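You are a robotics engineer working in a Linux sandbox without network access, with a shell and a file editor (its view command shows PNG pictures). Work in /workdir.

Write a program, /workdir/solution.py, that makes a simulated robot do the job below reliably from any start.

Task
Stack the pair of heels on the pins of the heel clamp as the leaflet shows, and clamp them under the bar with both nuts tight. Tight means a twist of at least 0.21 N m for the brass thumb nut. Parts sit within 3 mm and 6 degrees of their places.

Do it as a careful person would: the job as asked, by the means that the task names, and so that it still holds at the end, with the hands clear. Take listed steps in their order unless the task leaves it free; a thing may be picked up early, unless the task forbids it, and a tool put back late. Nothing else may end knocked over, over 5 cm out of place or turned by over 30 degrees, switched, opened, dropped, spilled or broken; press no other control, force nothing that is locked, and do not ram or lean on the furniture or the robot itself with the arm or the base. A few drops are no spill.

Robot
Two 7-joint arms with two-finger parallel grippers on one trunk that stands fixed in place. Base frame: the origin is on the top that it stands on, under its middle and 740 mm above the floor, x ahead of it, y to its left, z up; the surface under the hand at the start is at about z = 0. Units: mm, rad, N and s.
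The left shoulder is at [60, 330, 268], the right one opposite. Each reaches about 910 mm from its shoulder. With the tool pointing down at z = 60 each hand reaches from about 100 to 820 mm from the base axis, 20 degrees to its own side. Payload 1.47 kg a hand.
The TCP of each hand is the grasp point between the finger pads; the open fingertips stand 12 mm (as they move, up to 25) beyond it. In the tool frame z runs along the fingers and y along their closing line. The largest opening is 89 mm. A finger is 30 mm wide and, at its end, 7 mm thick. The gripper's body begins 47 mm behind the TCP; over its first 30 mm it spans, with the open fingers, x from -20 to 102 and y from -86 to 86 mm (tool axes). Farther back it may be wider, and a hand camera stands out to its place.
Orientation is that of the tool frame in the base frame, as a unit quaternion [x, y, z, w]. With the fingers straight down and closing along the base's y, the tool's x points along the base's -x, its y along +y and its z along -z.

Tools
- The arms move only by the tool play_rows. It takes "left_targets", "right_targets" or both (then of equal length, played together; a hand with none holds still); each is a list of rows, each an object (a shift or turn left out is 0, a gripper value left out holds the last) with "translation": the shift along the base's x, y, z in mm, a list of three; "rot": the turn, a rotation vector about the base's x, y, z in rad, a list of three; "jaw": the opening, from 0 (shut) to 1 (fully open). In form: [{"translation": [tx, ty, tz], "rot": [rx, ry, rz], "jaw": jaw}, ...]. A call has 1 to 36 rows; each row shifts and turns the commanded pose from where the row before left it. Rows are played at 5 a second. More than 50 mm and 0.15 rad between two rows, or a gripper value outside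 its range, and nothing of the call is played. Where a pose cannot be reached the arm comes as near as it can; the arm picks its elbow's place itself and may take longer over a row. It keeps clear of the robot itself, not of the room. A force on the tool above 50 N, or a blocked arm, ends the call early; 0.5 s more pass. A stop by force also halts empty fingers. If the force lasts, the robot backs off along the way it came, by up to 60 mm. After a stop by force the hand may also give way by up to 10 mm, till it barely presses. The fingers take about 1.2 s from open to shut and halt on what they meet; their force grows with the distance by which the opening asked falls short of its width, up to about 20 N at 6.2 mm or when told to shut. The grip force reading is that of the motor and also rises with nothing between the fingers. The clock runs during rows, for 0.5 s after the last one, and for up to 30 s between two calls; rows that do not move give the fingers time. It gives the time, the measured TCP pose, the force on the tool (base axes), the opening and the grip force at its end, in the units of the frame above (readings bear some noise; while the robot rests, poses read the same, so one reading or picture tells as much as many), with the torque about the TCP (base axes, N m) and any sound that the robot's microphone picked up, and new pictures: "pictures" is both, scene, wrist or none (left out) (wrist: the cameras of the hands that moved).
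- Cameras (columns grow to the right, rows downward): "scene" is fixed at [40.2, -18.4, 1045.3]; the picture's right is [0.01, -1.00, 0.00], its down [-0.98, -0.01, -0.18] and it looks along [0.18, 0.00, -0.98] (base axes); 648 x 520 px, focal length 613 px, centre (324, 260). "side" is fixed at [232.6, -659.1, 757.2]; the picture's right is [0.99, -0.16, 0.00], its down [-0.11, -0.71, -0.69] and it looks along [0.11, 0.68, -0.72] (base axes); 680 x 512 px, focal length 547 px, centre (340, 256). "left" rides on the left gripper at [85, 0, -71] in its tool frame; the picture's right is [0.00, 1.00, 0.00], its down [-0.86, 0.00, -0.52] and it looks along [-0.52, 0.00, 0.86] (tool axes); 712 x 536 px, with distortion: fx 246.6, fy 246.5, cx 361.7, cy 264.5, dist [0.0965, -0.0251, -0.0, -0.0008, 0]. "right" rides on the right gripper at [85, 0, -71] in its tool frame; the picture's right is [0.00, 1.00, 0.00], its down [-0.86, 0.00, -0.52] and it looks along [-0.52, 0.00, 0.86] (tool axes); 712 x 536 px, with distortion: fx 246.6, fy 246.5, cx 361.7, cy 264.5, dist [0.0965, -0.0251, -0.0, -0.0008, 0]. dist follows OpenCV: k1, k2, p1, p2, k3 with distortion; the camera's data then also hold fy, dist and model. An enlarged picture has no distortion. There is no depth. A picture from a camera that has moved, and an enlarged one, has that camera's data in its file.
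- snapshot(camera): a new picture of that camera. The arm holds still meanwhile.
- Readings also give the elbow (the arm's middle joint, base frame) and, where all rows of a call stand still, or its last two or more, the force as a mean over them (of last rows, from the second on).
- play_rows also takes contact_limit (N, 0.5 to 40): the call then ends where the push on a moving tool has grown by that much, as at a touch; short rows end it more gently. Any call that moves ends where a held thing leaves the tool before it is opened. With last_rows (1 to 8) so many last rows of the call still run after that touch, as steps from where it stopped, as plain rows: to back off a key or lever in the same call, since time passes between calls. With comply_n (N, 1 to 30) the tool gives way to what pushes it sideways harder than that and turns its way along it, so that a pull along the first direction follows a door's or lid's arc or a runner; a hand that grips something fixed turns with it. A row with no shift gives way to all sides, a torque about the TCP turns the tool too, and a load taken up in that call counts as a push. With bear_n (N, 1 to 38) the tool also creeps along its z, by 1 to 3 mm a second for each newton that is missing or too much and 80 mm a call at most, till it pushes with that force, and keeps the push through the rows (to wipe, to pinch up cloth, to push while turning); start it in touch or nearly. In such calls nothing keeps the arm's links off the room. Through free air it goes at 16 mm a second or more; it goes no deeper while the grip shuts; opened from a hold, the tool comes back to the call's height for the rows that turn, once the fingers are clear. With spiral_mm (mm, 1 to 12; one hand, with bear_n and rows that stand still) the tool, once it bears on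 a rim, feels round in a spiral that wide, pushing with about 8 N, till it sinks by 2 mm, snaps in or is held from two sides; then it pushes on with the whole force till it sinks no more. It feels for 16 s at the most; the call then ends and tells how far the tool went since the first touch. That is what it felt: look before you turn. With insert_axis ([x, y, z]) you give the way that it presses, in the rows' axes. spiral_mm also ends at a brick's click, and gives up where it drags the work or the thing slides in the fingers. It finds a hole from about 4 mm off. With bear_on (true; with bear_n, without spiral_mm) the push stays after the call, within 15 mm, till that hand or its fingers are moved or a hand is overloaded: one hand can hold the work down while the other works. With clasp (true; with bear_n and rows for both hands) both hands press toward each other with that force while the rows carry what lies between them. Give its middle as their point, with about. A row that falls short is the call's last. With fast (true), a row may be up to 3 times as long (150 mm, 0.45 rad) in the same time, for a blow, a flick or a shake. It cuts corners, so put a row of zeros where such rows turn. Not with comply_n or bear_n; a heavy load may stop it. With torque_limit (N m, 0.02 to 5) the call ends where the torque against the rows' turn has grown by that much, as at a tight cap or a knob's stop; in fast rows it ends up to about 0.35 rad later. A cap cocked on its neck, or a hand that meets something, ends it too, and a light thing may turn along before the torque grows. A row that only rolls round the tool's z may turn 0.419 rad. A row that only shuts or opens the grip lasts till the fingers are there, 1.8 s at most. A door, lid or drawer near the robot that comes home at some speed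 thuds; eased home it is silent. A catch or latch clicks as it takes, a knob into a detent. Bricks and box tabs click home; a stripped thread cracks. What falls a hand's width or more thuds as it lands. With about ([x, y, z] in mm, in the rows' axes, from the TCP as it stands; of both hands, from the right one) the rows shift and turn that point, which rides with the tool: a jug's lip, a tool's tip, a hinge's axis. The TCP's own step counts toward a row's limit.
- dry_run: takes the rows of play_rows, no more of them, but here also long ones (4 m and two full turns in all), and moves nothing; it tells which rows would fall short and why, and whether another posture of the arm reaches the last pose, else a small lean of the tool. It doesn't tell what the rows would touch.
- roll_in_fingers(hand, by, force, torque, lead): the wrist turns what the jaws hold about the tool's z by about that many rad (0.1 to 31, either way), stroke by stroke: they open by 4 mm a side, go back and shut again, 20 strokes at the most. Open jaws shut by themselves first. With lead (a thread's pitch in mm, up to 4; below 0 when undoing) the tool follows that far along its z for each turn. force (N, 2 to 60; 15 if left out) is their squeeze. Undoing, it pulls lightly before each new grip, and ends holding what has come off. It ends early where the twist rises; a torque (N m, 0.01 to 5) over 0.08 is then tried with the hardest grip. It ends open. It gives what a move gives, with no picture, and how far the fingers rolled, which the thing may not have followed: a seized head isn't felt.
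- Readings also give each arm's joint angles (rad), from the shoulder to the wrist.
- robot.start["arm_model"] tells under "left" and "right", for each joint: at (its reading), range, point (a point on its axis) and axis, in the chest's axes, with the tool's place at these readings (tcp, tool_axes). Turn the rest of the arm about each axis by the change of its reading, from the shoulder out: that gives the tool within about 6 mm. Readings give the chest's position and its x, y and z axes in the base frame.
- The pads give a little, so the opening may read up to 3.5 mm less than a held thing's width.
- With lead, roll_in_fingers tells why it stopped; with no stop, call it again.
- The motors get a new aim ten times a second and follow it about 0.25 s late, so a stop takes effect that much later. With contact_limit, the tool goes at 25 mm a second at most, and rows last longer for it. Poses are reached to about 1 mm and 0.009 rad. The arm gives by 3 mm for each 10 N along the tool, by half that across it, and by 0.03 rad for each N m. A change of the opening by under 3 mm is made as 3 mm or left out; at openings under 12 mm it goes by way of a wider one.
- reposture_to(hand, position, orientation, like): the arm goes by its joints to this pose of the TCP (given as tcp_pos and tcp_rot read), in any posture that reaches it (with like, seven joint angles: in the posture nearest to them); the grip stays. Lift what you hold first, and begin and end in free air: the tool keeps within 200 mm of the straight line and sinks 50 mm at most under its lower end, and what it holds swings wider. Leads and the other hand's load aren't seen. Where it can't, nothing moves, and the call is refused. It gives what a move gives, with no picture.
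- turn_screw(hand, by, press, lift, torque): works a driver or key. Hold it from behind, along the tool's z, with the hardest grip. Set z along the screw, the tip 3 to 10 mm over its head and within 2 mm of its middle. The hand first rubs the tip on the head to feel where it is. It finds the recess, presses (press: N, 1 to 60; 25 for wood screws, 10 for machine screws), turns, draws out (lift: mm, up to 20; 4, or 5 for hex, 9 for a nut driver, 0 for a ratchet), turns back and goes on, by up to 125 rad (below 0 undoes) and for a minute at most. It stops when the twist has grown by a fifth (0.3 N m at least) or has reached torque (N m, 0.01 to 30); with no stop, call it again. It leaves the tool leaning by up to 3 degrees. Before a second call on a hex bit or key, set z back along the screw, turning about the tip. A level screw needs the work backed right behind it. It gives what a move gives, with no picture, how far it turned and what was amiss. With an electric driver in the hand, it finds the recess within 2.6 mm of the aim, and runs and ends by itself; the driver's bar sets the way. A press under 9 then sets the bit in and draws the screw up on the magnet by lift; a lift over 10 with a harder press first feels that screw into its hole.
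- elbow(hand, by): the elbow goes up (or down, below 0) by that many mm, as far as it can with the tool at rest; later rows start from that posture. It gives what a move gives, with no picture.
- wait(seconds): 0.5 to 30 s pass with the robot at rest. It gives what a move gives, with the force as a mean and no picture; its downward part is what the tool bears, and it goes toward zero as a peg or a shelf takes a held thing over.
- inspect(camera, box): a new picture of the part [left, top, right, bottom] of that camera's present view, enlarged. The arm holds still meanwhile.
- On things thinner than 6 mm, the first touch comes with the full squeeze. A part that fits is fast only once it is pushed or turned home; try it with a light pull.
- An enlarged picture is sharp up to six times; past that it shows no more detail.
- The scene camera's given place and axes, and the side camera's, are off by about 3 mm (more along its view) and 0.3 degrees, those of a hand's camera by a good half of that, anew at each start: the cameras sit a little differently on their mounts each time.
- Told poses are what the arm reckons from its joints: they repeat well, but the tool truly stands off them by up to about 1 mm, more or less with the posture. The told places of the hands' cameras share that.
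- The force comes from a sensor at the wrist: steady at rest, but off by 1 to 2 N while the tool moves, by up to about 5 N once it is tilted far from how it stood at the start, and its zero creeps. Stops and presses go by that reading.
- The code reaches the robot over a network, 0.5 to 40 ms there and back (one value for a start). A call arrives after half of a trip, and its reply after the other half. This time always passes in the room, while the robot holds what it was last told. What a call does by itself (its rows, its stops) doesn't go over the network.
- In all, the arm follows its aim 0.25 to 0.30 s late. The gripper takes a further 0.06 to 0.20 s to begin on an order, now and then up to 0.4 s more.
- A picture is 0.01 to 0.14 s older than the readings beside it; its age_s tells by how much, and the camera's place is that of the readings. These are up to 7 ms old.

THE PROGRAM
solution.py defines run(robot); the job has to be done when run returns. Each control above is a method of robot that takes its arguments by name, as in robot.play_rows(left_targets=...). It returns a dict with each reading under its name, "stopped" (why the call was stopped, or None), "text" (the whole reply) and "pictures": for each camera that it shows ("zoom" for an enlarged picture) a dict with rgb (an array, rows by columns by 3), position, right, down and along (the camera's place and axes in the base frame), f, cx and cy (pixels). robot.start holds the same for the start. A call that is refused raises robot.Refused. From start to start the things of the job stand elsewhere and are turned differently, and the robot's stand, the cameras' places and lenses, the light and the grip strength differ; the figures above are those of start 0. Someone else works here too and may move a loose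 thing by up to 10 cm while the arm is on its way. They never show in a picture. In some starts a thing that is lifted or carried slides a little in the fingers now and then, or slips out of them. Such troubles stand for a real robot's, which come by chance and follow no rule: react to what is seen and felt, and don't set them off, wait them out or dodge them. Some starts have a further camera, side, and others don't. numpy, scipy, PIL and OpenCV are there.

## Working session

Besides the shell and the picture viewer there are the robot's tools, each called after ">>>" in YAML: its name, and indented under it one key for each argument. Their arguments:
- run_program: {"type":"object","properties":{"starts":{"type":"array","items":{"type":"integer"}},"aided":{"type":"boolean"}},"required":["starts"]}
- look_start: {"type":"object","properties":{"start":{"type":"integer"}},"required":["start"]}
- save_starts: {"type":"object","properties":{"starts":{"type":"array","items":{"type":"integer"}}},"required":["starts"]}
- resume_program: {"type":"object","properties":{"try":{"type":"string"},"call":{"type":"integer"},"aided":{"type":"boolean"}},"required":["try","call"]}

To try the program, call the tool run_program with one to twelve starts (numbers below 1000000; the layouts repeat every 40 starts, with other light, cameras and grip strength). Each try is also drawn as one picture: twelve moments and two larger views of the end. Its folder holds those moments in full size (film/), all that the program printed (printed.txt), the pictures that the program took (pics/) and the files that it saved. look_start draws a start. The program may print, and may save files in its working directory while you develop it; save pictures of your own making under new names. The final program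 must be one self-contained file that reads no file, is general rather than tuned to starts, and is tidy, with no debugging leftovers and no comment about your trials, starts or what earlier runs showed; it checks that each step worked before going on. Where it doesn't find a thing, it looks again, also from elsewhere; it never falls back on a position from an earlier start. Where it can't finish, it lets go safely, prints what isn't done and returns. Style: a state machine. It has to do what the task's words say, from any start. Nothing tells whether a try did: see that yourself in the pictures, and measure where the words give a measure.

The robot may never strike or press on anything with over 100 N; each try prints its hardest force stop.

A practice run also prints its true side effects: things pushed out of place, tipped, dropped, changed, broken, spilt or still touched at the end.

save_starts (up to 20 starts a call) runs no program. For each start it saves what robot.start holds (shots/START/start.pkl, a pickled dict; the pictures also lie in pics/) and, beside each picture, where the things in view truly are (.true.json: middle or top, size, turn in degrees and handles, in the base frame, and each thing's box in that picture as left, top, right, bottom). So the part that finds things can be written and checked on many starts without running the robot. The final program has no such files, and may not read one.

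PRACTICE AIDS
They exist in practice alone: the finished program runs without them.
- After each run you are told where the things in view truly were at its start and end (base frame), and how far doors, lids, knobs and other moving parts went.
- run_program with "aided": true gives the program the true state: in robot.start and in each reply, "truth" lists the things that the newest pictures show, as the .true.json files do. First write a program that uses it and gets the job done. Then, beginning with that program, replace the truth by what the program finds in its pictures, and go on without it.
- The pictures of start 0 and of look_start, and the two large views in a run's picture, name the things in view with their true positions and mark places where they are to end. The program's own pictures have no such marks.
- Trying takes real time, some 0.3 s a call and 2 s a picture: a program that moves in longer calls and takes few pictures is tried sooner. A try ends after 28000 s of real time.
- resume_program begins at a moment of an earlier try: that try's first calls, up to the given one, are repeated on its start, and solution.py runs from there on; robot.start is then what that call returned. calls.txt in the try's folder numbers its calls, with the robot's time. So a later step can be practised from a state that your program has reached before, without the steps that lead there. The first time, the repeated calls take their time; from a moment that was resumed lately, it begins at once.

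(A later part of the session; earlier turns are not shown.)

```bash
cd /workdir; cat dev/t57.py dev/t58.py dev/t59.py dev/st.py dev/p_drop.py dev/rec.py dev/resume.py
```

```text
from st import *
for run,c in (('036_start323',238),('036_start323',262)):
    J=state(run,c,'choose');A=J.arms;B=J.bench
    part=B.sighted(TIP)[0];print(show(part.frame),show(B.clamp.frame),len(B.sighted(TIP)))
    solids=B.solids(part);spots=B.free_spots(part)
    for grip,hand in itertools.product(upright_grips(TIP,True),HANDS):
        tool=grip.tool(part.frame);m=widest_margin(tool,grip,(14,10,7),solids)
        pl=A.planner(hand);js=postures(hand,tool);g=pl.clearance(js[::5]).max() if len(js) else None
        run=m and pl.run([*approach(tool),tool,*departure(TIP,grip,tool)],None if A.is_parked(hand) else A.joints(hand))
        p=run and plan_placing(A,hand,TIP,grip,resting_goals(part,grip,spots),solids,run.last)
        if g is not None and g>-8: print(hand,round(grip.cost,1),round(grip.width),'z',tool[:3,2],'x',tool[:3,0],m,round(g),bool(run),bool(p),p and A.has_route(hand,run.first))
from st import *
def test(run,c,kind,far,close,place):
    J=state(run,c,'search');B=J.bench;scr=B.screens()
    for n in far:
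        v=getview(f'/workdir/runs/{run}/v{n:03d}.pkl');t=time.time()
        S=sightings_in(v,kind,np.array(place)-150,np.array(place)+150,scr,(0.,22.,45.))
        print(run,n,f'{time.time()-t:.1f}s')
        for s in S[:4]:
            t=time.time();r=measured(s,v,scr);print('   ',show(s.frame),f'{s.score:.2f}',B.is_new(s),'->',show(r.frame),f'{r.support:.2f} {r.seen:.2f} {time.time()-t:.1f}s')
    for n,g in close:
        v=getview(f'/workdir/runs/{run}/v{n:03d}.pkl');t=time.time()
        F=[f for f in load(f'/workdir/runs/{run}/fits.pkl') if f[1]==[n]][0]
        r=measured(Sighting(kind,F[2],0),v,scr);print('  close',n,show(F[2]),'->',show(r.frame),f'{r.support:.2f} {r.seen:.2f} {time.time()-t:.1f}s')
test('036_start350',96,MEDIUM,(47,49,50),((48,0),(51,0)),(220,-60))
test('036_start344',288,TIP,(95,96,100,101),((97,0),(102,0),(103,0),(107,0)),(252,63))
from st import *
for run,c,k in (('036_start323',238,TIP),('036_start323',262,TIP),('034_start275',186,NARROW)):
    J=state(run,c,'choose');A=J.arms;B=J.bench;J.part=part=B.sighted(k)[0];t=time.time()
    p=J.plan_aside();print(show(part.frame),p and (type(p).__name__,p.hand,p.grip.cost,getattr(p,'shift',0),show(p.grip.tool(part.frame)),p.cost),time.time()-t)
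    t=time.time();spots=B.free_spots(part);s=B.solids(part);w=open_ways(part,spots,s+A.room.solids);p=plan_drag(A,part,w,s)
    print('  drag',np.round(w[:5])[:,:2].tolist(),p and (p.hand,p.grip.cost,p.shift),time.time()-t)
from vis import *
import core,io
_NAMED={'kind:'+k.name+str(i):k for i,k in enumerate((CLAMP,*BOARDS,*PARTS))}
_NAMED.update({f'seat{i}{j}':s for i,(k,ss) in enumerate(STEPS) for j,s in enumerate(ss)})
class _Un(pickle.Unpickler):
    def persistent_load(s,k): return None if k=='robot' else getattr(core,k[6:]) if k.startswith('class:') else _NAMED[k]
def state(run,call,name='*'):
    f=sorted(glob.glob(f'/workdir/runs/{run}/s{call:04d}_{name}.pkl'))[0]
    job=_Un(open(f,'rb')).load()[0]
    job.arms.room.__dict__.setdefault('refused',{h:[] for h in HANDS})
    job.arms.loads={h:v for h,v in job.arms.loads.items() if v is not None}
    return job


_align=Job.align
_R=[None];_DROPS=[0]
def _drop_align(self):
    arms,hand=self.arms,self.hand;r=_R[0]
    if r.random()<0.3 and _DROPS[0]<4 and self.setbacks<2:
        a=r.uniform(0,7);t=shifted(arms.aims[hand],np.array([np.cos(a),np.sin(a),0])*r.uniform(10,70))
        if arms.can_move(hand,t):
            _DROPS[0]+=1
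            arms.move(hand,t);print('DROP',self.part.kind.name,show(inverse(self.bench.clamp.frame)@t@self.grip.held))
            arms.grip(hand,self.grip.width+12);arms.grip(hand,0)
    return _align(self)
Job.align=_drop_align
def run(robot):
    _R[0]=np.random.default_rng(int(abs(np.asarray(robot.start['pictures']['scene']['rgb'],float).sum())))
    Job(robot).run()


import pickle as _pk, time as _tm, traceback as _tb
np.set_printoptions(precision=2,suppress=True,linewidth=170)
_LOG=open('log.txt','w')
def P(*a): print(*a,file=_LOG,flush=True)
def show(f): return np.r_[f[:3,3],np.degrees(yaw_of(f)),np.degrees(tilt_of(f))]
_N=[0];_C=[0]
_viewed=Arms.viewed
def _rec(self,camera,picture):
    v=_viewed(self,camera,picture);_N[0]+=1;v.n=_N[0]
    pic=dict(picture);pic['rgb']=cv2.imencode('.png',pic['rgb'])[1]
    _pk.dump(dict(camera=camera,pic=pic,frame=v.frame,solids=[(s.outline,s.bottom,s.top,s.frame) for s in v.solids],capsules=v.capsules,tool=self.tool(camera) if camera in HANDS else None,opening=self.opening(camera) if camera in HANDS else None),open(f'v{v.n:03d}.pkl','wb'))
    return v
Arms.viewed=_rec
_call=Arms.call
def _lcall(self,control,**a):
    try: r=_call(self,control,**a)
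    except Setback as e:
        P('   refused',e);raise
    if control!='dry_run':_C[0]+=1
    if control=='inspect':return r
    h=a.get('hand') or ('left' if 'left_targets' in a else 'right')
    if control=='dry_run':
        if 'short' in r['text']:P('   dry',r['text'][:200])
        return r
    rows=a.get(h+'_targets');R=self.readings
    extra={k:(round(v,3) if isinstance(v,float) else v) for k,v in a.items() if k not in('left_targets','right_targets','hand','position','like','orientation')}
    d=''
    if rows: d=f"n{len(rows)} d{np.sum([x.get('translation',[0,0,0]) for x in rows],0)} r{np.degrees(np.sum([x.get('rot',[0,0,0]) for x in rows],0)).round(1)}"+(f" jaw{rows[-1]['jaw']*89:.0f}" if 'jaw' in rows[-1] else '')
    snd=[l for l in r['text'].split('\n') if not l.startswith(('left_','right_','chest','time_s','truth')) and 'joints allow' not in l]
    P(f"   c{_C[0]} t{R['time_s']} {control[:4]} {h[0]} {d} {extra or ''} -> {R[h+'_tcp_pos']} F{R[h+'_wrist_force']} T{R[h+'_torque']} o{R[h+'_opening']} g{R[h+'_finger_force']}",' | '.join(snd)[:330])
    return r
Arms.call=_lcall
_FITS=[]
def _wrapfit(name):
    f=globals()[name]
    def g(kind,guesses,view,*a,**k):
        r=f(kind,guesses,view,*a,**k);views=[view];P(f'   fit {kind.name} v{[v.n for v in views]} {show(r.frame)} sup{r.support:.2f} seen{r.seen:.2f} moved{r.frame[:3,3]-guesses[0][:3,3]} {np.degrees(apart(r.frame,guesses[0])[1]):.1f}')
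        _FITS.append((kind.name,[v.n for v in views],guesses[0],r.frame,r.support));_pk.dump(_FITS,open('fits.pkl','wb'))
        return r
    globals()[name]=g
_wrapfit('best_fit')
_fit=fit
def fit(shape,guess,view,*a,**k):
    r=_fit(shape,guess,view,*a,**k);views=[view]
    if not any(shape is K.shape for K in (CLAMP,*BOARDS,*PARTS)):
        P(f'   fit {"fingers" if shape is FINGERTIPS else "assembly"} v{[v.n for v in views]} {show(r.frame)} sup{r.support:.2f} seen{r.seen:.2f} moved{r.frame[:3,3]-guess[:3,3]} {np.degrees(apart(r.frame,guess)[1]):.2f}')
        _FITS.append(('fingers' if shape is FINGERTIPS else 'assembly',[v.n for v in views],guess,r.frame,r.support))
    return r
_NAMED={'kind:'+k.name+str(i):k for i,k in enumerate((CLAMP,*BOARDS,*PARTS))}
_NAMED.update({f'seat{i}{j}':s for i,(k,ss) in enumerate(STEPS) for j,s in enumerate(ss)})
_CLASSES={k:v for k,v in globals().items() if isinstance(v,type) and v.__module__==__name__}
class _Pk(_pk.Pickler):
    def persistent_id(s,o):
        if o is s.robot:return 'robot'
        if isinstance(o,type):return 'class:'+o.__name__ if _CLASSES.get(o.__name__) is o else None
        return next((k for k,v in _NAMED.items() if v is o),None)
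class _Un(_pk.Unpickler):
    def persistent_load(s,k): return s.robot if k=='robot' else _CLASSES[k[6:]] if k.startswith('class:') else _NAMED[k]
def _save(job,name):
    for v in job.arms.lenses.values(): v.levels=None
    job.arms.readings.pop('pictures',None)
    with open(f's{_C[0]:04d}_{name}.pkl','wb') as f:
        p=_Pk(f);p.robot=job.arms.robot;p.dump((job,_C[0]))
def restore(robot,data):
    import io,base64
    u=_Un(io.BytesIO(base64.b64decode(data)));u.robot=robot;job,_C[0]=u.load()
    job.arms.room.__dict__.setdefault('refused',{h:[] for h in HANDS})
    job.__dict__.setdefault('turned',0.0)
    job.arms.loads={h:v for h,v in job.arms.loads.items() if v is not None}
    for c,l in list(job.arms.lenses.items()):
        if isinstance(l,tuple):
            v,m=l;v.frame=inverse(m)@pose(v.__dict__.pop('eye'),v.axes.T);v.frame[:3,3]+=job.arms.camera_shifts.get(c,0);job.arms.lenses[c]=v
    return job
STATE_NAMES='prepare survey search choose examine draw_out grasp carry align insert check set_down hand_over engage run_down turn_back tighten inspect_work recover finish give_up'.split()
def _wrapstate(name):
    f=getattr(Job,name)
    def g(self,*a):
        t=_tm.process_time();p=self.part
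        P(f"== {name} c{_C[0]} t{self.arms.readings['time_s']} cpu{t:.0f}",p and p.kind.name,(f'{self.plan.hand} grip{self.plan.grip.cost:.1f} cost{self.plan.cost:.1f}{" ASIDE"*self.aside}' if name=='examine' else ''))
        try:_save(self,name)
        except Exception as e:P('save failed',e)
        try:return f(self,*a)
        except Setback as e:
            P('!! Setback',e);raise
    g.__name__=name;setattr(Job,name,g)
for _n in STATE_NAMES:
    if hasattr(Job,_n):_wrapstate(_n)
# usage: resume.py RUN CALL [script]  -> builds solution.py that restores the Job saved at that call
import sys,glob,base64,subprocess
run,call=sys.argv[1],int(sys.argv[2])
f=sorted(glob.glob(f'/workdir/runs/{run}/s{call:04d}_*.pkl'),key=lambda p:__import__('os').path.getmtime(p))[-1];state=f.split(f's{call:04d}_')[1][:-4]
body=open(sys.argv[3]).read() if len(sys.argv)>3 else f"def main(job): job.prepare=job.{state}; job.run()\n"
open('/tmp/res.py','w').write(f"\n\n{body}\n\ndef run(robot):\n    job=restore(robot,{base64.b64encode(open(f,'rb').read())!r})\n    main(job)\n")
subprocess.run(['/workdir/build.sh','dev/rec.py','/tmp/res.py']);
t=[l for l in open(f'/workdir/runs/{run}/log.txt') if l.startswith(f'== {state} c{call} ')][-1].split()[3][1:]
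print(f,state,'calls at that time:',[l.strip() for l in open(f'/workdir/runs/{run}/calls.txt') if l.split()[1]==t])
```

```bash
cd /workdir; cat src/d_vision.py; ./build.sh dev/rec.py dev/p_drop.py; cat dev/vis.py
```

```text
# --------------------------------------------------------------------------- vision

class Shape:
    """The edges of a thing and the solids that it fills, in its own frame."""

    def __init__(self, spacing=3.0):
        self.spacing = spacing
        self.solids = []
        self.edges = np.zeros((0, 4, 3))    # point, tangent and the normals of the two faces
        self.weights = np.zeros((0, 2))     # as a silhouette, and with both faces in view

    def line(self, start, end, one, two, weight=1.0, crease=0.4):
        start, end = np.array(start, float), np.array(end, float)
        count = max(1, int(round(norm(end - start) / self.spacing)))
        points = start + (end - start) * (np.arange(count)[:, None] + 0.5) / count
        rows = [(point, unit(end - start), one, two) for point in points]
        self.edges = np.concatenate([self.edges, rows])
        self.weights = np.concatenate([self.weights, [(weight, weight * crease)] * count])
        return self

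    def marking(self, outline, height, facing=UP, weight=1.0):
        """A figure drawn on a face, or the mouth of a hole."""
        for a, b in zip(outline, np.roll(outline, -1, 0)):
            self.line((*a, height), (*b, height), facing, facing, weight, 1.0)
        return self

    def prism(self, outline, bottom, top, weights=(1.0, 1.0, 1.0), core=None):
        """weights: of the lower rim, the upright edges and the upper rim; core: a convex outline within."""
        solid = Solid(outline, bottom, top)
        self.solids.append(solid if core is None else Solid(core, bottom, top))
        sides = solid.normals[:-2]
        for a, b, side, before in zip(outline, np.roll(outline, -1, 0), sides, np.roll(sides, 1, 0)):
            self.line((*a, bottom), (*b, bottom), side, -UP, weights[0])
            self.line((*a, bottom), (*a, top), side, before, weights[1], 0.0)
            self.line((*a, top), (*b, top), side, UP, weights[2])
        return self

    def add(self, shape, frame, weight):
        """Take in another shape."""
        edges = shape.edges @ frame[:3, :3].T
        edges[:, 0] += frame[:3, 3]
        self.edges = np.concatenate([self.edges, edges])
        self.weights = np.concatenate([self.weights, shape.weights * weight])
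        self.solids += shape.placed_solids(frame)
        return self

    def placed_solids(self, frame):
        return [solid.placed(frame) for solid in self.solids]

    def corners(self, frame=np.eye(4)):
        return apply(frame, np.vstack([solid.corners for solid in self.solids]))

    def seen_edges(self, frame, eye, most=1000):
        """Points, tangents and weights of the edges that the thing shows to an eye."""
        eye = apply(inverse(frame), eye)
        facing = np.einsum("nk,njk->nj", eye - self.edges[:, 0], self.edges[:, 2:]) > 0
        weights = np.where(facing.all(1), self.weights[:, 1], self.weights[:, 0]) * facing.any(1)
        kept = np.nonzero(weights)[0]
        kept = kept[np.linspace(0, len(kept) - 1, min(len(kept), most)).astype(int)]
        edges, weights = self.edges[kept], weights[kept]
        free = np.ones(len(edges), bool)
        for solid in self.solids if len(self.solids) > 1 else ():
            free &= ~solid.crossed(eye, edges[:, 0], -0.25)
        return apply(frame, edges[free, 0]), edges[free, 1] @ frame[:3, :3].T, weights[free]


def camera_pose(picture):
    return pose(picture["position"], np.column_stack([picture["right"], picture["down"], picture["along"]]))


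class View:
    """A picture, the pose of its camera and what stands in front of that camera."""

    def __init__(self, picture, frame, solids=(), capsules=None):
        self.levels = [np.asarray(picture["rgb"], np.float32)]
        for _ in range(4):
            self.levels.append(cv2.pyrDown(self.levels[-1]))
        self.levels[0] = cv2.GaussianBlur(self.levels[0], (0, 0), 0.7)
        self.size = np.array(self.levels[0].shape[1::-1])
        self.frame = frame
        self.focal = np.array([picture["f"], picture.get("fy", picture["f"])], float)
        self.centre = np.array([picture["cx"], picture["cy"]], float)
        self.distortion = picture.get("dist", (0.0,) * 5)
        self.solids, self.capsules = list(solids), capsules

    @property
    def eye(self):
        return self.frame[:3, 3]

    def project(self, points):
        """Pixel places of points; those behind the camera land far outside the picture."""
        local = (points - self.eye) @ self.frame[:3, :3]
        x, y = np.moveaxis(local[..., :2] / np.maximum(local[..., 2:], 1.0), -1, 0)
        k1, k2, p1, p2, k3 = self.distortion
        r2 = np.minimum(x * x + y * y, 2.9)
        scale = 1 + r2 * (k1 + r2 * (k2 + r2 * k3))
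        bent = np.stack([x * scale + 2 * p1 * x * y + p2 * (r2 + 2 * x * x),
                         y * scale + 2 * p2 * x * y + p1 * (r2 + 2 * y * y)], -1)
        return np.clip(self.centre + self.focal * bent, -1e4, 1e4)

    def frames(self, points, border=3):
        places = self.project(points)
        return ((places > border) & (places < self.size - border)).all(-1)

    def shows(self, points, solids=()):
        """Which points lie in the picture with nothing in front of them."""
        shown = self.frames(points)
        for solid in self.solids + list(solids):
            shown &= ~solid.crossed(self.eye, points, 0.3)
        if self.capsules is not None:
            a, b, radii = self.capsules
            shown &= (segment_distance(self.eye, points[:, None], a, b) > radii).all(1)
        return shown

    def pixel_size(self, point):
        return max((point - self.eye) @ self.frame[:3, 2], 30.0) / self.focal[0]

    def colours(self, points, step=0.0):
        """The colours at a two-dimensional array of points, blurred to suit a step in mm."""
        pixels = step / self.pixel_size(points.reshape(-1, 3).mean(0))
        level = int(np.clip(np.log2(max(pixels, 1.0)) + 0.3, 0, len(self.levels) - 1))
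        places = ((self.project(points) - 0.5) / 2 ** level).astype(np.float32)
        return cv2.remap(self.levels[level], places, None, cv2.INTER_LINEAR, borderMode=cv2.BORDER_REPLICATE)


def contrast_weight(contrast):
    """From 0 where the colour hardly changes to 1 at a plain edge."""
    return contrast ** 2 / (contrast ** 2 + 0.035 ** 2)


def edge_evidence(view, shape, frame, reach, solids):
    """For each edge point in view: its normal, and the offsets and strengths of the edges along that."""
    points, tangents, weights = shape.seen_edges(frame, view.eye)
    whole = weights.sum()
    normals = np.cross(tangents, unit(points - view.eye))
    shown = view.shows(points, solids) & (norm(normals) > 0.2)
    points, tangents, normals, weights = points[shown], tangents[shown], unit(normals[shown]), weights[shown]
    if not len(points):
        return None
    step = max(reach / 7, 0.8 * view.pixel_size(frame[:3, 3]))
    offsets = step * np.arange(-9, 10)
    lines = points[:, None] + offsets[:, None] * normals[:, None]
    along = min(1.5 * step, 1.0)
    colours = np.mean([view.colours(lines + k * along * tangents[:, None], step) for k in (-1, 0, 1)], 0)
    slopes = norm(colours[:, 2:] - colours[:, :-2])
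    before, here, after = slopes[:, :-2], slopes[:, 1:-1], slopes[:, 2:]
    peaks = (here > before) & (here >= after)
    places = offsets[2:-2] + step * np.where(peaks, (after - before) / (4 * here - 2 * after - 2 * before + 1e-6), 0)
    strengths = peaks * contrast_weight(here / (norm(colours[:, 2:-2]) + 60))
    strengths *= np.sqrt(here / (cv2.dilate(here, np.ones((1, 7))) + 1e-6))
    return points, normals, weights, places, strengths, step, weights.sum() / whole


@dataclass
class Fit:
    frame: np.ndarray
    support: float = 0.0        # the share of the edges in view that the picture bears out
    seen: float = 0.0           # the share of the edges that is in view


def fit(shape, guess, view, spread, reach=4.0, solids=(), axes=np.eye(3)):
    """Move a shape from a guess onto the edges in a picture.

    spread: how far it may well lie from the guess, along and about some axes."""
    frame, freedoms = guess, np.kron(np.eye(2), axes)
    stiffness = freedoms / np.array(spread, float) ** 2 @ freedoms.T
    finest = max(0.5, 1.6 * view.pixel_size(guess[:3, 3]))
    for reach in np.geomspace(max(reach, finest), finest, 2 + int(1.5 * np.log2(max(reach / finest, 1)))):
        evidence = edge_evidence(view, shape, frame, reach, solids)
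        if evidence is None:
            return Fit(frame)
        points, normals, weights, places, strengths, step, seen = evidence
        levers = np.column_stack([normals, np.cross(points - frame[:3, 3], normals)])
        strayed = np.r_[frame[:3, 3] - guess[:3, 3], rotation_vector(frame @ inverse(guess))]
        change = np.zeros(6)
        for width in np.maximum(np.linspace(0.55, 0.3, 4) * reach, step):
            shares = strengths * np.exp(-0.5 * ((places - (levers @ change)[:, None]) / width) ** 2)
            total = shares.sum(1)
            aims = (shares * places).sum(1) / (total + 1e-9)
            trust = weights * total / (total + 0.2) / (2 * width) ** 2
            information = levers.T * trust @ levers + stiffness
            change = np.linalg.solve(information, levers.T @ (trust * aims) - stiffness @ strayed)
        frame = shifted(turned(frame, change[3:], frame[:3, 3]), change[:3])
    support = weights @ shares.max(1) / weights.sum()
    return Fit(frame, support, seen)


def edge_maps(colours, count=12):
    """For each of some directions a map of how well each cell shows an edge with that normal."""
    gx, gy = (cv2.Sobel(colours, cv2.CV_32F, dx, 1 - dx, scale=0.25) for dx in (1, 0))
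    xx, yy, xy = (gx * gx).sum(2), (gy * gy).sum(2), (gx * gy).sum(2)
    size = np.sqrt(xx + yy)
    ridge = (size / (cv2.dilate(size, np.ones((3, 3))) + 1e-6)) ** 2
    scale = ridge * contrast_weight(0.6 * size / (norm(colours) + 60)) / (xx + yy + 1e-6)
    doubled = np.arange(count)[:, None, None] * 2 * np.pi / count
    return (scale * (np.cos(doubled) * (xx - yy) + np.sin(doubled) * 2 * xy)).astype(np.float32)


def level_grid(centre, cell, count):
    steps = np.arange(-count, count + 1) * cell
    return np.dstack([*np.meshgrid(centre[0] + steps, centre[1] + steps), np.full((len(steps),) * 2, centre[2])])


def cells_behind(view, points, centre, cell):
    """Where on a level grid about a centre some points appear, in cells."""
    rays = points - view.eye
    return (view.eye + rays * (centre[2] - view.eye[2]) / rays[:, 2:] - centre)[:, :2] / cell


def edge_scores(view, kind, rests, centre, cell, count):
    """For each resting pose and each cell of a grid: how well the picture shows a thing's edges there."""
    outlines = []
    for rest in rests:
        points, tangents, weights = kind.shape.seen_edges(shifted(rest, (*centre[:2], 0)), view.eye, 100)
        normals = np.cross(tangents, points - view.eye)
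        outlines.append((cells_behind(view, points, centre, cell), np.arctan2(normals[:, 1], normals[:, 0]), weights))
    half = int(min(max(np.abs(cells).max() for cells, _, _ in outlines), 150)) + 1
    ground = level_grid(centre, cell, count + half)
    maps = edge_maps(view.colours(ground, cell)) * view.frames(ground)
    windows = np.lib.stride_tricks.sliding_window_view(maps, (2 * count + 1,) * 2, axis=(1, 2))
    for cells, angles, weights in outlines:
        columns, rows = np.clip(np.rint(cells).astype(int) + half, 0, 2 * half).T
        shares = windows[np.rint(angles * len(maps) / np.pi).astype(int) % len(maps), rows, columns]
        yield np.tensordot((weights / weights.sum()).astype(np.float32), shares, 1)


def silhouette_scores(view, kind, rests, centre, cell, count):
    """Like edge_scores: how well a thing's colour fills its silhouette there, and nothing round that."""
    half = int(2 * kind.radius / cell)
    ground = level_grid(centre, cell, count + half)
    matches = (kind.tint(view.colours(ground, cell)) & view.frames(ground)).astype(np.float32)
    for rest in rests:
        inside = np.zeros((2 * half + 1,) * 2, np.float32)
        for solid in kind.shape.placed_solids(shifted(rest, (*centre[:2], 0))):
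            corners = np.rint(16 * (cells_behind(view, solid.corners, centre, cell) + half)).astype(np.int32)
            cv2.fillConvexPoly(inside, cv2.convexHull(corners), 1.0, shift=4)
        about = cv2.dilate(inside, np.ones((int(4.5 / cell) * 2 + 1,) * 2))
        within, near = (cv2.matchTemplate(matches, area, cv2.TM_CCORR) for area in (inside, about))
        yield within / (inside.sum() + 2.5 * (near - within))


def search(view, kind, centre, radius, cell, height=0.0, variants=1):
    """Slide a kind of thing, in each of its resting poses raised by a height, over a square about a centre.

    Gives (score, pose) for the best places, with a number of variants of the pose for each."""
    rests = [shifted(rest, UP * height) for rest in kind.rests]
    centre, count = np.r_[centre[:2], rests[0][2, 3] + 8.0], int(radius / cell)
    grid = level_grid(centre, cell, count)
    allowed = view.frames(grid).astype(np.float32)
    if kind.tint is not None:
        matches = kind.tint(view.colours(grid, cell)).astype(np.float32)
        allowed *= np.clip(2.5 * cv2.blur(matches, (max(int(16 / cell), 1),) * 2), 0, 1)
    if allowed.max() < 0.9:
        return []
    scores = np.array(list(kind.scores(view, kind, rests, centre, cell, count))) * allowed
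    best = scores.max(0)
    found = []
    for row, column in zip(*np.nonzero((best == cv2.dilate(best, np.ones((int(24 / cell),) * 2))) & (best > 0.15))):
        near = np.s_[max(row - 3, 0):row + 4, max(column - 3, 0):column + 4]
        near_scores = scores[:, *near].reshape(len(rests), -1)
        for k in np.argsort(-near_scores.max(1))[:variants]:
            x, y, _ = grid[near].reshape(-1, 3)[near_scores[k].argmax()]
            found.append((near_scores[k].max(), shifted(rests[k], (x, y, 0))))
    return sorted(found, key=lambda item: -item[0])
import sys;sys.path.insert(0,'/workdir/dev')
from core import *
import pickle,time,glob
from truth import truth
from mont import mont
np.set_printoptions(precision=2,suppress=True,linewidth=170)
def draw(view,shape,frame,im=None,col=(0,255,0),solids=(),scale=1):
    if im is None: im=cv2.resize(np.clip(view.levels[0],0,255).astype(np.uint8)[:,:,::-1].copy(),None,fx=scale,fy=scale,interpolation=cv2.INTER_CUBIC)
    p,t,w=shape.seen_edges(frame,view.eye); ok=view.shows(p,solids)
    for a,b,k in zip(view.project(p-t*.3),view.project(p+t*.3),ok):
        if a[0]>-1000 and b[0]>-1000: cv2.line(im,tuple(np.rint((a*scale-.5)*16).astype(int).tolist()),tuple(np.rint((b*scale-.5)*16).astype(int).tolist()),col if k else (0,0,255),1,cv2.LINE_AA,4)
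    return im
def show(f): return np.r_[f[:3,3],np.degrees(yaw_of(f)),np.degrees(tilt_of(f))]
def load(p): return pickle.load(open(p,'rb'))
def getview(path):
    d=load(path);pic=d['pic'];pic['rgb']=cv2.imdecode(pic['rgb'],1)
    v=View(pic,d['frame'] if 'frame' in d else shifted(camera_pose(pic),d['shift']),[Solid(*s) for s in d['solids']],d['capsules']);v.tool=d['tool'];v.camera=d['camera'];v.opening=d['opening'];v.rgb=pic['rgb'];return v
```

```bash
cd /workdir; cat src/c_arm.py src/f_arms.py
```

```text
# --------------------------------------------------------------------------- the arms

# The left arm is the mirror image of the right one, so one chain serves both.
MIRROR = {"left": np.array([1.0, -1.0, 1.0]), "right": np.ones(3)}
SHOULDER = np.array([60.0, -330.0, 268.0])
LINKS = np.array([(0, 0, 0), (0, 0, 0), (0, 0, 0), (52.5, 0, 293), (-77.5, 0, 342.5), (0, 0, 0), (-76, 0, 97)])
FLANGE_TO_TCP = 150.0
FLANGE_TO_TOOL = np.diag([-1.0, -1.0, 1.0])
JOINT_LOW = np.array([-3.054, -2.024, -3.054, -0.052, -3.054, -1.658, -3.054]) + 0.06
JOINT_HIGH = np.array([3.054, 2.059, 3.054, 3.159, 3.054, 3.106, 3.054]) - 0.06

# Capsules, with the margins that the robot itself keeps: link (7 is the tool), one end, the other end, radius.
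ARM_CAPSULES = (
    (0, (10, -1, -268), (17, -1, -200), 61), (0, (13, -6, -188), (4, 0, -63), 56),
    (0, (-80, -20, -235), (-80, 20, -235), 22), (1, (5, -11, -4), (-8, 55, 8), 54),
    (2, (0, 78, 0), (0, 78, 110), 48), (2, (0, 0, 110), (0, 78, 110), 49), (2, (0, 0, 110), (0, 0, 215), 46),
    (3, (0, 0, 215), (52, 0, 293), 47), (3, (52, -10, 293), (52, 28, 293), 48),
    (4, (0, -66, 0), (-77, -66, 85), 46), (4, (-77, -66, 85), (-77, 0, 85), 46), (4, (-77, 0, 85), (-77, 0, 180), 45),
    (5, (0, 0, -165), (0, -62, -85), 38), (5, (0, -62, -85), (0, -62, 0), 38),
    (6, (0, -20, 0), (0, 25, 0), 40), (6, (0, 0, 0), (-76, 0, 0), 40), (6, (-76, 0, -25), (-76, 0, 97), 42),
    (7, (0, -20, -140), (0, -20, -80), 37), (7, (0, 20, -140), (0, 20, -80), 37),
    (7, (-27, 0, -103), (-27, 0, -88), 37), (7, (93, -6, -80), (93, 6, -80), 20),
    (7, (35, 0, -120), (85, 0, -85), 8), (7, (0, -74, -63), (0, 74, -63), 18), (7, (0, -42, 7), (0, 42, 7), 21),
)
TRUNK_CAPSULES = (((0, 0, 0), (0, 0, 42), 52), ((-120, 13, 97), (64, 13, 97), 17), ((-120, -13, 97), (64, -13, 97), 17),
                  ((0, 0, 105), (-220, 0, 950), 27), ((-230, -60, 1000), (-230, 60, 1000), 110))
CAPSULE_LINK, CAPSULE_A, CAPSULE_B, CAPSULE_R = (np.array(column) for column in zip(*ARM_CAPSULES))
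TRUNK_A, TRUNK_B, TRUNK_R = (np.array(column, float) for column in zip(*TRUNK_CAPSULES))
SELF_PAIRS = np.nonzero(CAPSULE_LINK[None] - CAPSULE_LINK[:, None] >= np.where(CAPSULE_LINK < 4, 4, 3))
TIP_POINTS = box_points((-15, -52, 0), (15, 52, 25))    # about the fingertips at any opening
LEAST_GAP = 8.0
TRAVEL_HEIGHT = 84.0    # fingers and loads travel above everything on the bench


def joint_turn(angles, joint):
    """Rotation matrices of a joint: the even ones turn about z, the odd ones about y."""
    i, j = (2, 0) if joint % 2 else (0, 1)
    matrices = np.tile(np.eye(3), np.shape(angles) + (1, 1))
    matrices[..., i, i] = matrices[..., j, j] = np.cos(angles)
    matrices[..., j, i] = np.sin(angles)
    matrices[..., i, j] = -np.sin(angles)
    return matrices


def link_frames(joints):
    """Origins and axes of the right arm's base, its links 1 to 6 and its tool."""
    joints = np.asarray(joints, float)
    origins = [np.broadcast_to(SHOULDER, joints.shape[:-1] + (3,))]
    axes = [np.broadcast_to(np.eye(3), joints.shape[:-1] + (3, 3))]
    for joint, link in enumerate(LINKS):
        origins.append(origins[-1] + axes[-1] @ link)
        axes.append(axes[-1] @ joint_turn(joints[..., joint], joint))
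    origins[7] = origins[7] + FLANGE_TO_TCP * axes[7][..., 2]
    axes[7] = axes[7] @ FLANGE_TO_TOOL
    return np.stack(origins, -2), np.stack(axes, -3)


def mirrored(hand, frame):
    signs = np.r_[MIRROR[hand], 1.0]
    return frame * np.outer(signs, signs)


def tool_pose(hand, joints):
    origins, axes = link_frames(joints)
    return mirrored(hand, pose(origins[7], axes[7]))


def arm_capsules(hand, joints):
    origins, axes = link_frames(joints)
    origins, axes = origins[..., CAPSULE_LINK, :], axes[..., CAPSULE_LINK, :, :]
    return [(origins + (axes @ ends[..., None])[..., 0]) * MIRROR[hand] for ends in (CAPSULE_A, CAPSULE_B)]


def postures(hand, tool):
    """The elbow-up postures that reach a tool pose, sampled over the last joint's angle."""
    tool = mirrored(hand, tool)
    q7, bend, flip = (grid.ravel() for grid in np.meshgrid(np.arange(-2.99, 2.99, 0.006), (1, -1), (1, -1)))
    wrist_axes = tool[:3, :3] @ FLANGE_TO_TOOL @ joint_turn(-q7, 6)
    reach = tool[:3, 3] - FLANGE_TO_TCP * tool[:3, 2] - wrist_axes @ LINKS[6] - SHOULDER
    line, upper, fore = unit(reach), norm(LINKS[3]), norm(LINKS[4])
    with np.errstate(invalid="ignore", divide="ignore"):
        q4 = (np.arccos((norm(reach) ** 2 - upper ** 2 - fore ** 2) / (2 * upper * fore))
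              + np.arctan2(LINKS[3, 0], LINKS[3, 2]) - np.arctan2(LINKS[4, 0], LINKS[4, 2]))
        in_plane = LINKS[3] + joint_turn(q4, 3) @ LINKS[4]
        slope = np.arctan2(in_plane[:, 0], in_plane[:, 2])
        # The arm's plane swivels about the line to the wrist till the forearm is square to joint 6.
        share = (line * wrist_axes[:, :, 1]).sum(1)
        across = wrist_axes[:, :, 1] - share[:, None] * line
        cosine = -share / norm(across) / np.tan(q4 - slope)
        sine = bend * np.sqrt(1 - cosine ** 2)
        square = cosine[:, None] * unit(across) + sine[:, None] * np.cross(line, unit(across))
        y3 = np.cross(line, square)
        z3 = np.cos(slope)[:, None] * line - np.sin(slope)[:, None] * square
        upper_axes = np.stack([np.cross(y3, z3), y3, z3], -1)
        rest = np.swapaxes(upper_axes @ joint_turn(q4, 3), 1, 2) @ wrist_axes
        joints = np.column_stack([
            np.arctan2(flip * z3[:, 1], flip * z3[:, 0]), flip * np.arccos(np.clip(z3[:, 2], -1, 1)),
            np.arctan2(flip * y3[:, 2], -flip * upper_axes[:, 2, 0]), q4,
            np.arctan2(-rest[:, 0, 1], rest[:, 1, 1]), np.arctan2(-rest[:, 2, 0], rest[:, 2, 2]), q7])
        elbow_up = ((upper_axes @ LINKS[3])[:, 2] > 70) & (np.abs(y3[:, 2]) < 0.62)
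        return joints[elbow_up & in_range(joints)]


def in_range(joints):
    return ((joints > JOINT_LOW) & (joints < JOINT_HIGH)).all(-1)


def awkwardness(joints):
    """A cost that favours an upright arm plane and joints far from their ends."""
    swivel = link_frames(joints)[1][..., 3, 2, 1]
    room = np.minimum(joints - JOINT_LOW, JOINT_HIGH - joints)
    return (4 * swivel ** 2 + 0.25 * joints[..., 2] ** 2 + 0.1 * np.abs(joints[..., 4])
            + 6 * (np.maximum(0.35 - room, 0) ** 2).sum(-1) + 3 * np.maximum(0.8 - joints[..., 3], 0))


def follow(hand, joints, tool):
    """The postures that reach a nearby tool pose by the least change from the given ones."""
    tool = mirrored(hand, tool)
    joints = np.array(joints, float)
    for _ in range(4):
        origins, axes = link_frames(joints)
        spins = np.stack([axes[:, joint + 1, :, 1 if joint % 2 else 2] for joint in range(7)], 1)
        jacobian = np.concatenate([np.cross(spins, origins[:, 7:] - origins[:, 1:]) / 300, spins], 2)
        turn = Rotation.from_matrix(tool[:3, :3] @ np.swapaxes(axes[:, 7], 1, 2)).as_rotvec()
        error = np.column_stack([(tool[:3, 3] - origins[:, 7]) / 300, turn])
        square = np.swapaxes(jacobian, 1, 2) @ jacobian + 1e-4 * np.eye(6)
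        joints += (jacobian @ np.linalg.solve(square, error[..., None]))[..., 0]
    return joints, norm(error) < 0.003


def between(start, end, step=25.0, turn_step=0.2):
    """Poses on the straight way from start (left out) to end."""
    shift, turn = (end - start)[:3, 3], rotation_vector(end @ inverse(start))
    count = int(max(1, np.ceil(norm(shift) / step), np.ceil(norm(turn) / turn_step)))
    return [shifted(turned(start, turn * k / count, start[:3, 3]), shift * k / count) for k in range(1, count + 1)]


@dataclass
class Room:
    """What the arms have to keep clear of."""
    low: np.ndarray = field(default_factory=lambda: np.array([-330.0, -900.0, 28.0]))
    high: np.ndarray = field(default_factory=lambda: np.array([565.0, 540.0, 900.0]))
    solids: list = field(default_factory=list)
    refused: dict = field(default_factory=lambda: {hand: [] for hand in HANDS})     # postures, by hand

    def take_in(self, points, margin):
        """Widen the room to the left, to places that are known to be free."""
        self.high[1] = max(self.high[1], points[:, 1].max() + margin)


@dataclass
class Run:
    """A way of running through some poses: its cost and its first and last postures."""
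    cost: float
    first: np.ndarray
    last: np.ndarray


def crowding(gaps):
    return np.maximum(30 - gaps, 0) / 15 + 99 * (gaps < LEAST_GAP)


class Planner:
    """Postures and routes for one arm, with the other arm at rest."""

    def __init__(self, hand, room, other_joints, load=np.zeros((0, 3))):
        """load: points of what the hand holds, in the tool frame."""
        self.hand, self.room = hand, room
        ends = arm_capsules(OTHER[hand], other_joints)
        self.fixed = (np.vstack([ends[0], TRUNK_A]), np.vstack([ends[1], TRUNK_B]),
                      np.r_[CAPSULE_R + np.where(CAPSULE_LINK < 2, 0, 20), TRUNK_R + 3])
        self.load = load

    def clearance(self, joints, travelling=False):
        """The least gap to the robot itself and to the room, for each posture."""
        a, b = arm_capsules(self.hand, joints)
        i, j = SELF_PAIRS
        gaps = [(segment_distance(a[:, i], b[:, i], a[:, j], b[:, j]) - CAPSULE_R[i] - CAPSULE_R[j]).min(1)]
        moving = CAPSULE_LINK > 1
        a_moving, b_moving, radii = a[:, moving], b[:, moving], CAPSULE_R[moving]
        to_fixed = segment_distance(a_moving[:, :, None], b_moving[:, :, None], *self.fixed[:2])
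        gaps.append((to_fixed - radii[:, None] - self.fixed[2]).min((1, 2)))
        body = slice(None, None if travelling else -1)
        points = np.concatenate([a_moving[:, body], b_moving[:, body], (a_moving + b_moving)[:, body] / 2], 1)
        radii = np.tile(radii[body], 3)
        inside = np.minimum(points - self.room.low, self.room.high - points).min(2)
        gaps.append((inside - radii).min(1) + 8)
        gaps += [(solid.gap(points) - radii).min(1) for solid in self.room.solids]
        gaps += [100 * np.abs(joints - posture).max(1) for posture in self.room.refused[self.hand]]
        origins, axes = link_frames(joints)
        carried = np.vstack([TIP_POINTS, self.load])
        carried = ((carried * MIRROR[self.hand]) @ np.swapaxes(axes[:, 7], 1, 2) + origins[:, 7:]) * MIRROR[self.hand]
        if travelling:
            gaps.append(carried[..., 2].min(1) - TRAVEL_HEIGHT + 8)
            gaps += [solid.gap(carried).min(1) for solid in self.room.solids]
        if len(self.load):
            own, load = CAPSULE_LINK < 4, carried[:, len(TIP_POINTS):, None]
            gaps.append((segment_distance(load, load, a[:, None, own], b[:, None, own]) - CAPSULE_R[own]).min((1, 2)))
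            gaps.append((segment_distance(load, load, *self.fixed[:2]) - self.fixed[2]).min((1, 2)))
        return np.min(gaps, 0)

    def runs(self, poses, near=None):
        """The best ways of running through poses, each a small step from the one before.

        Gives their costs, their postures at each pose, and their least gaps up to each pose."""
        joints = postures(self.hand, poses[0])
        costs = awkwardness(joints)
        if near is not None:
            costs = costs + 0.15 * np.abs(joints - near).max(1) + 0.02 * np.abs(joints - near).sum(1)
        order = np.argsort(costs)
        kept = order[np.sort(np.unique(np.round(joints[order] / 0.3), axis=0, return_index=True)[1])][:60]
        if not len(kept):
            return costs, np.zeros((0, len(poses), 7)), np.zeros((0, len(poses)))
        gaps = self.clearance(joints[kept])
        best = np.argsort(costs[kept] + crowding(gaps))[:10]
        ways, gaps = [joints[kept][best]], [gaps[best]]
        for step in poses[1:]:
            joints, reached = follow(self.hand, ways[-1], step) if gaps[-1].max() >= LEAST_GAP else (ways[-1], False)
            ways.append(joints)
            fine = reached & in_range(joints)
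            gaps.append(np.where(fine, np.minimum(gaps[-1], self.clearance(joints) if fine.any() else 0), 0))
        return costs[kept][best], np.stack(ways, 1), np.stack(gaps, 1)

    def run(self, poses, near=None):
        """The best way through poses in straight lines, or None where there is none."""
        steps = poses[:1] + [step for one, two in zip(poses, poses[1:]) for step in between(one, two, 35, 0.25)]
        costs, ways, gaps = self.runs(steps, near)
        if not (gaps[:, -1] >= LEAST_GAP).any():
            return None
        costs = costs + crowding(gaps[:, -1])
        return Run(costs.min(), ways[costs.argmin(), 0], ways[costs.argmin(), -1])

    def is_free(self, start, end, least):
        """Whether the straight way in joint space is clear; least(posture) gives the gap needed."""
        joints = np.linspace(start, end, int(np.abs(end - start).max() / 0.05) + 2)
        return bool((self.clearance(joints, travelling=True) >= least(joints)).all())

    def route(self, start, goal):
        """Postures through which the arm gets from start to goal, or None."""
        ends = np.array([start, goal])
        end_gaps = self.clearance(ends, travelling=True)
        if end_gaps[1] < 0:
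            return None

        def least(joints):
            away = np.abs(joints[:, None] - ends).max(2)
            return np.minimum((np.minimum(end_gaps, 9) - 2 + 25 * np.maximum(away - 0.25, 0)).min(1), 18)

        if self.is_free(start, goal, least):
            return [goal]
        random = np.random.default_rng(0)
        trees = [[(start, None)], [(goal, None)]]
        for attempt in range(500):
            spread = np.array([0.5, 0.3, 0.3, 0.4, 0.5, 0.4, 1.0]) * (0.3 + attempt / 200)
            via = start + (goal - start) * random.uniform(0, 1, 7) ** random.choice([0.3, 1, 3])
            via = np.clip(via + spread * random.normal(size=7), JOINT_LOW, JOINT_HIGH)
            if self.clearance(via[None], travelling=True)[0] < 22:
                continue
            nearest = [min(tree, key=lambda node: norm(node[0] - via)) for tree in trees]
            joined = [self.is_free(node[0], via, least) for node in nearest]
            if all(joined):
                way = ancestors(nearest[0])[::-1] + [via] + ancestors(nearest[1])
                return self.tightened(way, least)[1:]
            for tree, node, free in zip(trees, nearest, joined):
                if free:
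                    tree.append((via, node))
        return None

    def tightened(self, way, least):
        """A route with needless postures dropped and the others drawn toward their neighbours."""
        k = 1
        while k < len(way) - 1:
            if self.is_free(way[k - 1], way[k + 1], least):
                del way[k]
                continue
            for joint, share in itertools.product(range(7), (1.0, 0.5)):
                via = way[k].copy()
                via[joint] += share * ((way[k - 1][joint] + way[k + 1][joint]) / 2 - via[joint])
                if self.is_free(way[k - 1], via, least) and self.is_free(via, way[k + 1], least):
                    way[k] = via
            k += 1
        return way

    def legs(self, start, end):
        """A straight way in joint space, cut so that the tool runs fairly straight on each leg."""
        path = link_frames(np.linspace(start, end, 15))[0][:, 7]
        bulge = segment_distance(path, path, path[0], path[-1]).max()
        if bulge < 110 and path[:, 2].min() > min(path[0, 2], path[-1, 2]) - 25:
            return [end]
        return self.legs(start, (start + end) / 2) + self.legs((start + end) / 2, end)


def ancestors(node):
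    return [] if node is None else [node[0]] + ancestors(node[1])


# --------------------------------------------------------------------------- the robot

class Setback(Exception):
    """A step did not go as it should have."""


# Upper arm upright, forearm raised, and the shoulder's bulge turned to the back.
PARKED = np.array([1.2, 0.0, -1.25, 1.3, 0.0, 2.35, 0.0])


def pointing_down(position, heading=0.0, lean=0.0):
    """A tool pose with the camera toward a heading, leaning about the fingers' closing line."""
    return pose(position, rotation(UP * heading) @ np.diag([1.0, -1.0, -1.0]) @ rotation((0, lean, 0)))


class Arms:
    """The robot's controls and cameras in terms of poses."""

    def __init__(self, robot):
        self.robot = robot
        self.readings = dict(robot.start)
        self.room = Room()
        self.room.take_in(np.vstack(arm_capsules("left", self.joints("left"))), 60.0)
        self.loads = {}         # by hand: the kind of part that it holds, and that part's pose in the tool frame
        self.aims = {hand: self.tool(hand) for hand in HANDS}
        self.lenses = {camera: View(picture, inverse(self.mount(camera)) @ camera_pose(picture))
                       for camera, picture in robot.start["pictures"].items()}      # each in the frame of its mount

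    def call(self, control, **arguments):
        try:
            reply = getattr(self.robot, control)(**arguments)
        except self.robot.Refused as refusal:
            raise Setback(f"{control} was refused: {refusal}") from refusal
        self.readings.update(reply)
        return reply

    def tool(self, hand):
        return pose(self.readings[hand + "_tcp_pos"], Rotation.from_quat(self.readings[hand + "_tcp_rot"]).as_matrix())

    def mount(self, camera):
        return self.tool(camera) if camera in HANDS else np.eye(4)

    def joints(self, hand):
        return np.array(self.readings[hand + "_joint angles"], float)

    def opening(self, hand):
        return float(self.readings[hand + "_opening"])

    def force(self, hand):
        return np.array(self.readings[hand + "_wrist_force"], float)

    def twist(self, hand):
        """The torque about the upright axis; above 0 where something resists a clockwise turn."""
        return float(self.readings[hand + "_torque"][2])

    def targets(self, hand, poses, opening=None):
        """The rows that take a tool through poses, as the argument of a call."""
        rows = [{"translation": (two - one)[:3, 3].tolist(), "rot": rotation_vector(two @ inverse(one)).tolist()}
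                for one, two in zip([self.aims[hand]] + poses, poses)]
        if opening is not None:
            rows = [dict(row, jaw=float(np.clip(opening / FULL_OPENING, 0, 1))) for row in rows]
        return {hand + "_targets": rows}

    def reaches(self, hand, poses):
        """Whether the robot itself finds that it can run straight through poses."""
        return "short" not in self.call("dry_run", **self.targets(hand, poses))["text"]

    def play(self, hand, poses, opening=None, **limits):
        """Run the tool through poses, one a row.  Gives why it stopped early, or None."""
        for first in range(0, len(poses), 36):
            batch = poses[first:first + 36]
            stopped = self.call("play_rows", **self.targets(hand, batch, opening), **limits)["stopped"]
            strayed = not is_near(self.tool(hand), batch[-1], 5.0, 0.06)
            self.aims[hand] = self.tool(hand) if stopped or strayed else batch[-1]
            if stopped or strayed:
                return stopped or "out of reach"
        return None

    def move(self, hand, target, step=25.0):
        """Go straight through free air."""
        stopped = self.play(hand, between(self.aims[hand], target, step, 0.12))
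        if stopped:
            raise Setback(f"the {hand} hand did not get where it should ({stopped})")

    def feel(self, hand, target, limit=5.0, step=2.5):
        """Go straight and slowly till a touch.  Gives how far from the target the hand has ended."""
        self.play(hand, between(self.aims[hand], target, step, 0.03), contact_limit=limit)
        return apart(self.tool(hand), target)[0]

    def grip(self, hand, opening):
        self.play(hand, [self.aims[hand]], opening)

    def settle(self, hand):
        """Reckon from where a free hand is, if that is not where it was sent."""
        if not is_near(self.tool(hand), self.aims[hand], 1.5, 0.03):
            self.aims[hand] = self.tool(hand)

    def load_points(self, hand):
        return self.loads[hand][0].points(self.loads[hand][1]) if hand in self.loads else np.zeros((0, 3))

    def load_solids(self):
        return [solid for hand, (kind, held) in self.loads.items()
                for solid in kind.shape.placed_solids(self.tool(hand) @ held)]

    def planner(self, hand, load=None):
        """A planner for a hand and its load, with the other arm as it stands once it is parked."""
        other = self.joints(OTHER[hand]) if self.is_parked(OTHER[hand]) else PARKED
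        return Planner(hand, self.room, other, self.load_points(hand) if load is None else load)

    def can_move(self, hand, target):
        """Whether the arm can take the tool straight to a pose, clear of the robot and the room."""
        planner, joints = self.planner(hand), self.joints(hand)[None]
        for step in between(self.aims[hand], target):
            joints, reached = follow(hand, joints, step)
            if not (reached & in_range(joints) & (planner.clearance(joints) >= LEAST_GAP))[0]:
                return False
        return self.reaches(hand, [target])

    def has_route(self, hand, posture):
        return self.planner(hand).route(self.joints(hand), posture) is not None

    def is_parked(self, hand):
        """With the upper arm upright, the robot shares out the turn between joints 1 and 3 as it likes."""
        return is_near(self.tool(hand), tool_pose(hand, PARKED), 20.0, 0.1)

    def rise(self, hand):
        """Lift the hand and its load straight up to the height at which they may travel."""
        points = np.vstack([finger_points(self.opening(hand)), self.load_points(hand)])
        lacking = TRAVEL_HEIGHT + 10 - apply(self.tool(hand), points)[:, 2].min()
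        if lacking > 5:
            self.move(hand, shifted(self.aims[hand], UP * lacking), 12.0)

    def withdraw(self, hand):
        """Draw a hand back along its fingers."""
        self.move(hand, self.aims[hand] @ pose(-100 * UP), 12.0)

    def travel(self, hand, goal):
        """Take an arm to a posture by a clear route."""
        self.rise(hand)
        planner = Planner(hand, self.room, self.joints(OTHER[hand]), self.load_points(hand))
        route = planner.route(self.joints(hand), goal)
        if route is None:
            raise Setback(f"there is no clear way for the {hand} arm")
        for posture in route:
            for leg in planner.legs(self.joints(hand), posture):
                self.swing(hand, leg)

    def swing(self, hand, goal, halvings=3):
        """Go straight in joint space; a way that the robot refuses is tried in halves."""
        tool = tool_pose(hand, goal)
        try:
            reply = self.call("reposture_to", hand=hand, position=tool[:3, 3].tolist(), like=goal.tolist(),
                              orientation=Rotation.from_matrix(tool[:3, :3]).as_quat().tolist())
        except Setback:
            if not halvings:
                self.room.refused[hand].append(goal)
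                raise
            self.swing(hand, (self.joints(hand) + goal) / 2, halvings - 1)
            self.swing(hand, goal, halvings - 1)
            return
        self.aims[hand] = self.tool(hand)
        if reply["stopped"] or apart(self.tool(hand), tool)[0] > 8:
            raise Setback(f"the {hand} arm was stopped on its way ({reply['stopped']})")

    def park(self, hand):
        if not self.is_parked(hand):
            self.travel(hand, PARKED)

    def go(self, hand, posture):
        """Send one arm to work, with the other out of its way."""
        self.park(OTHER[hand])
        self.travel(hand, posture)

    def viewed(self, camera, picture):
        """A picture just taken, with the robot and the room as what may hide things in it."""
        a, b, radii = [TRUNK_A[:-1]], [TRUNK_B[:-1]], [TRUNK_R[:-1]]
        for hand in HANDS:
            kept = CAPSULE_LINK < (5 if hand == camera else 8)
            for column, values in zip((a, b, radii), (*arm_capsules(hand, self.joints(hand)), CAPSULE_R)):
                column.append(values[kept])
        mount, solids = self.mount(camera), list(self.room.solids)
        if camera in HANDS:
            solids += [solid.placed(mount) for solid in finger_solids(self.opening(camera))]
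        capsules = [np.concatenate(column) for column in (a, b, radii)]
        return View(picture, mount @ self.lenses[camera].frame, solids, capsules)

    def look(self, camera, points):
        """An enlarged picture of some points."""
        lens = self.lenses[camera]
        places = np.clip(lens.project(apply(inverse(self.mount(camera)), points)), 0, lens.size)
        low, high = places.min(0), places.max(0)
        size = lens.size * np.clip(((high - low + 10) / lens.size).max(), 1 / 6, 1)
        corner = np.clip((low + high - size) / 2, 0, lens.size - size)
        box = [int(value) for value in (*corner, *(corner + size))]
        return self.viewed(camera, self.call("inspect", camera=camera, box=box)["pictures"]["zoom"])

    def calibrate(self, hand):
        """Find how a hand's camera sits on its mount, from where it sees the open fingertips."""
        if self.opening(hand) < FULL_OPENING - 1:
            self.grip(hand, FULL_OPENING)
        tool = self.tool(hand)
        view = self.look(hand, apply(tool, FINGERTIPS.edges[:, 0] * 1.15))
        view.solids = []
        found = fit(FINGERTIPS, tool, view, (2.5, 2.5, 2.5, 0.002, 0.002, 0.003), 5.0)
        if found.support > 0.7:
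            self.lenses[hand].frame[:3, 3] -= apply(inverse(tool), found.frame[:3, 3])
```

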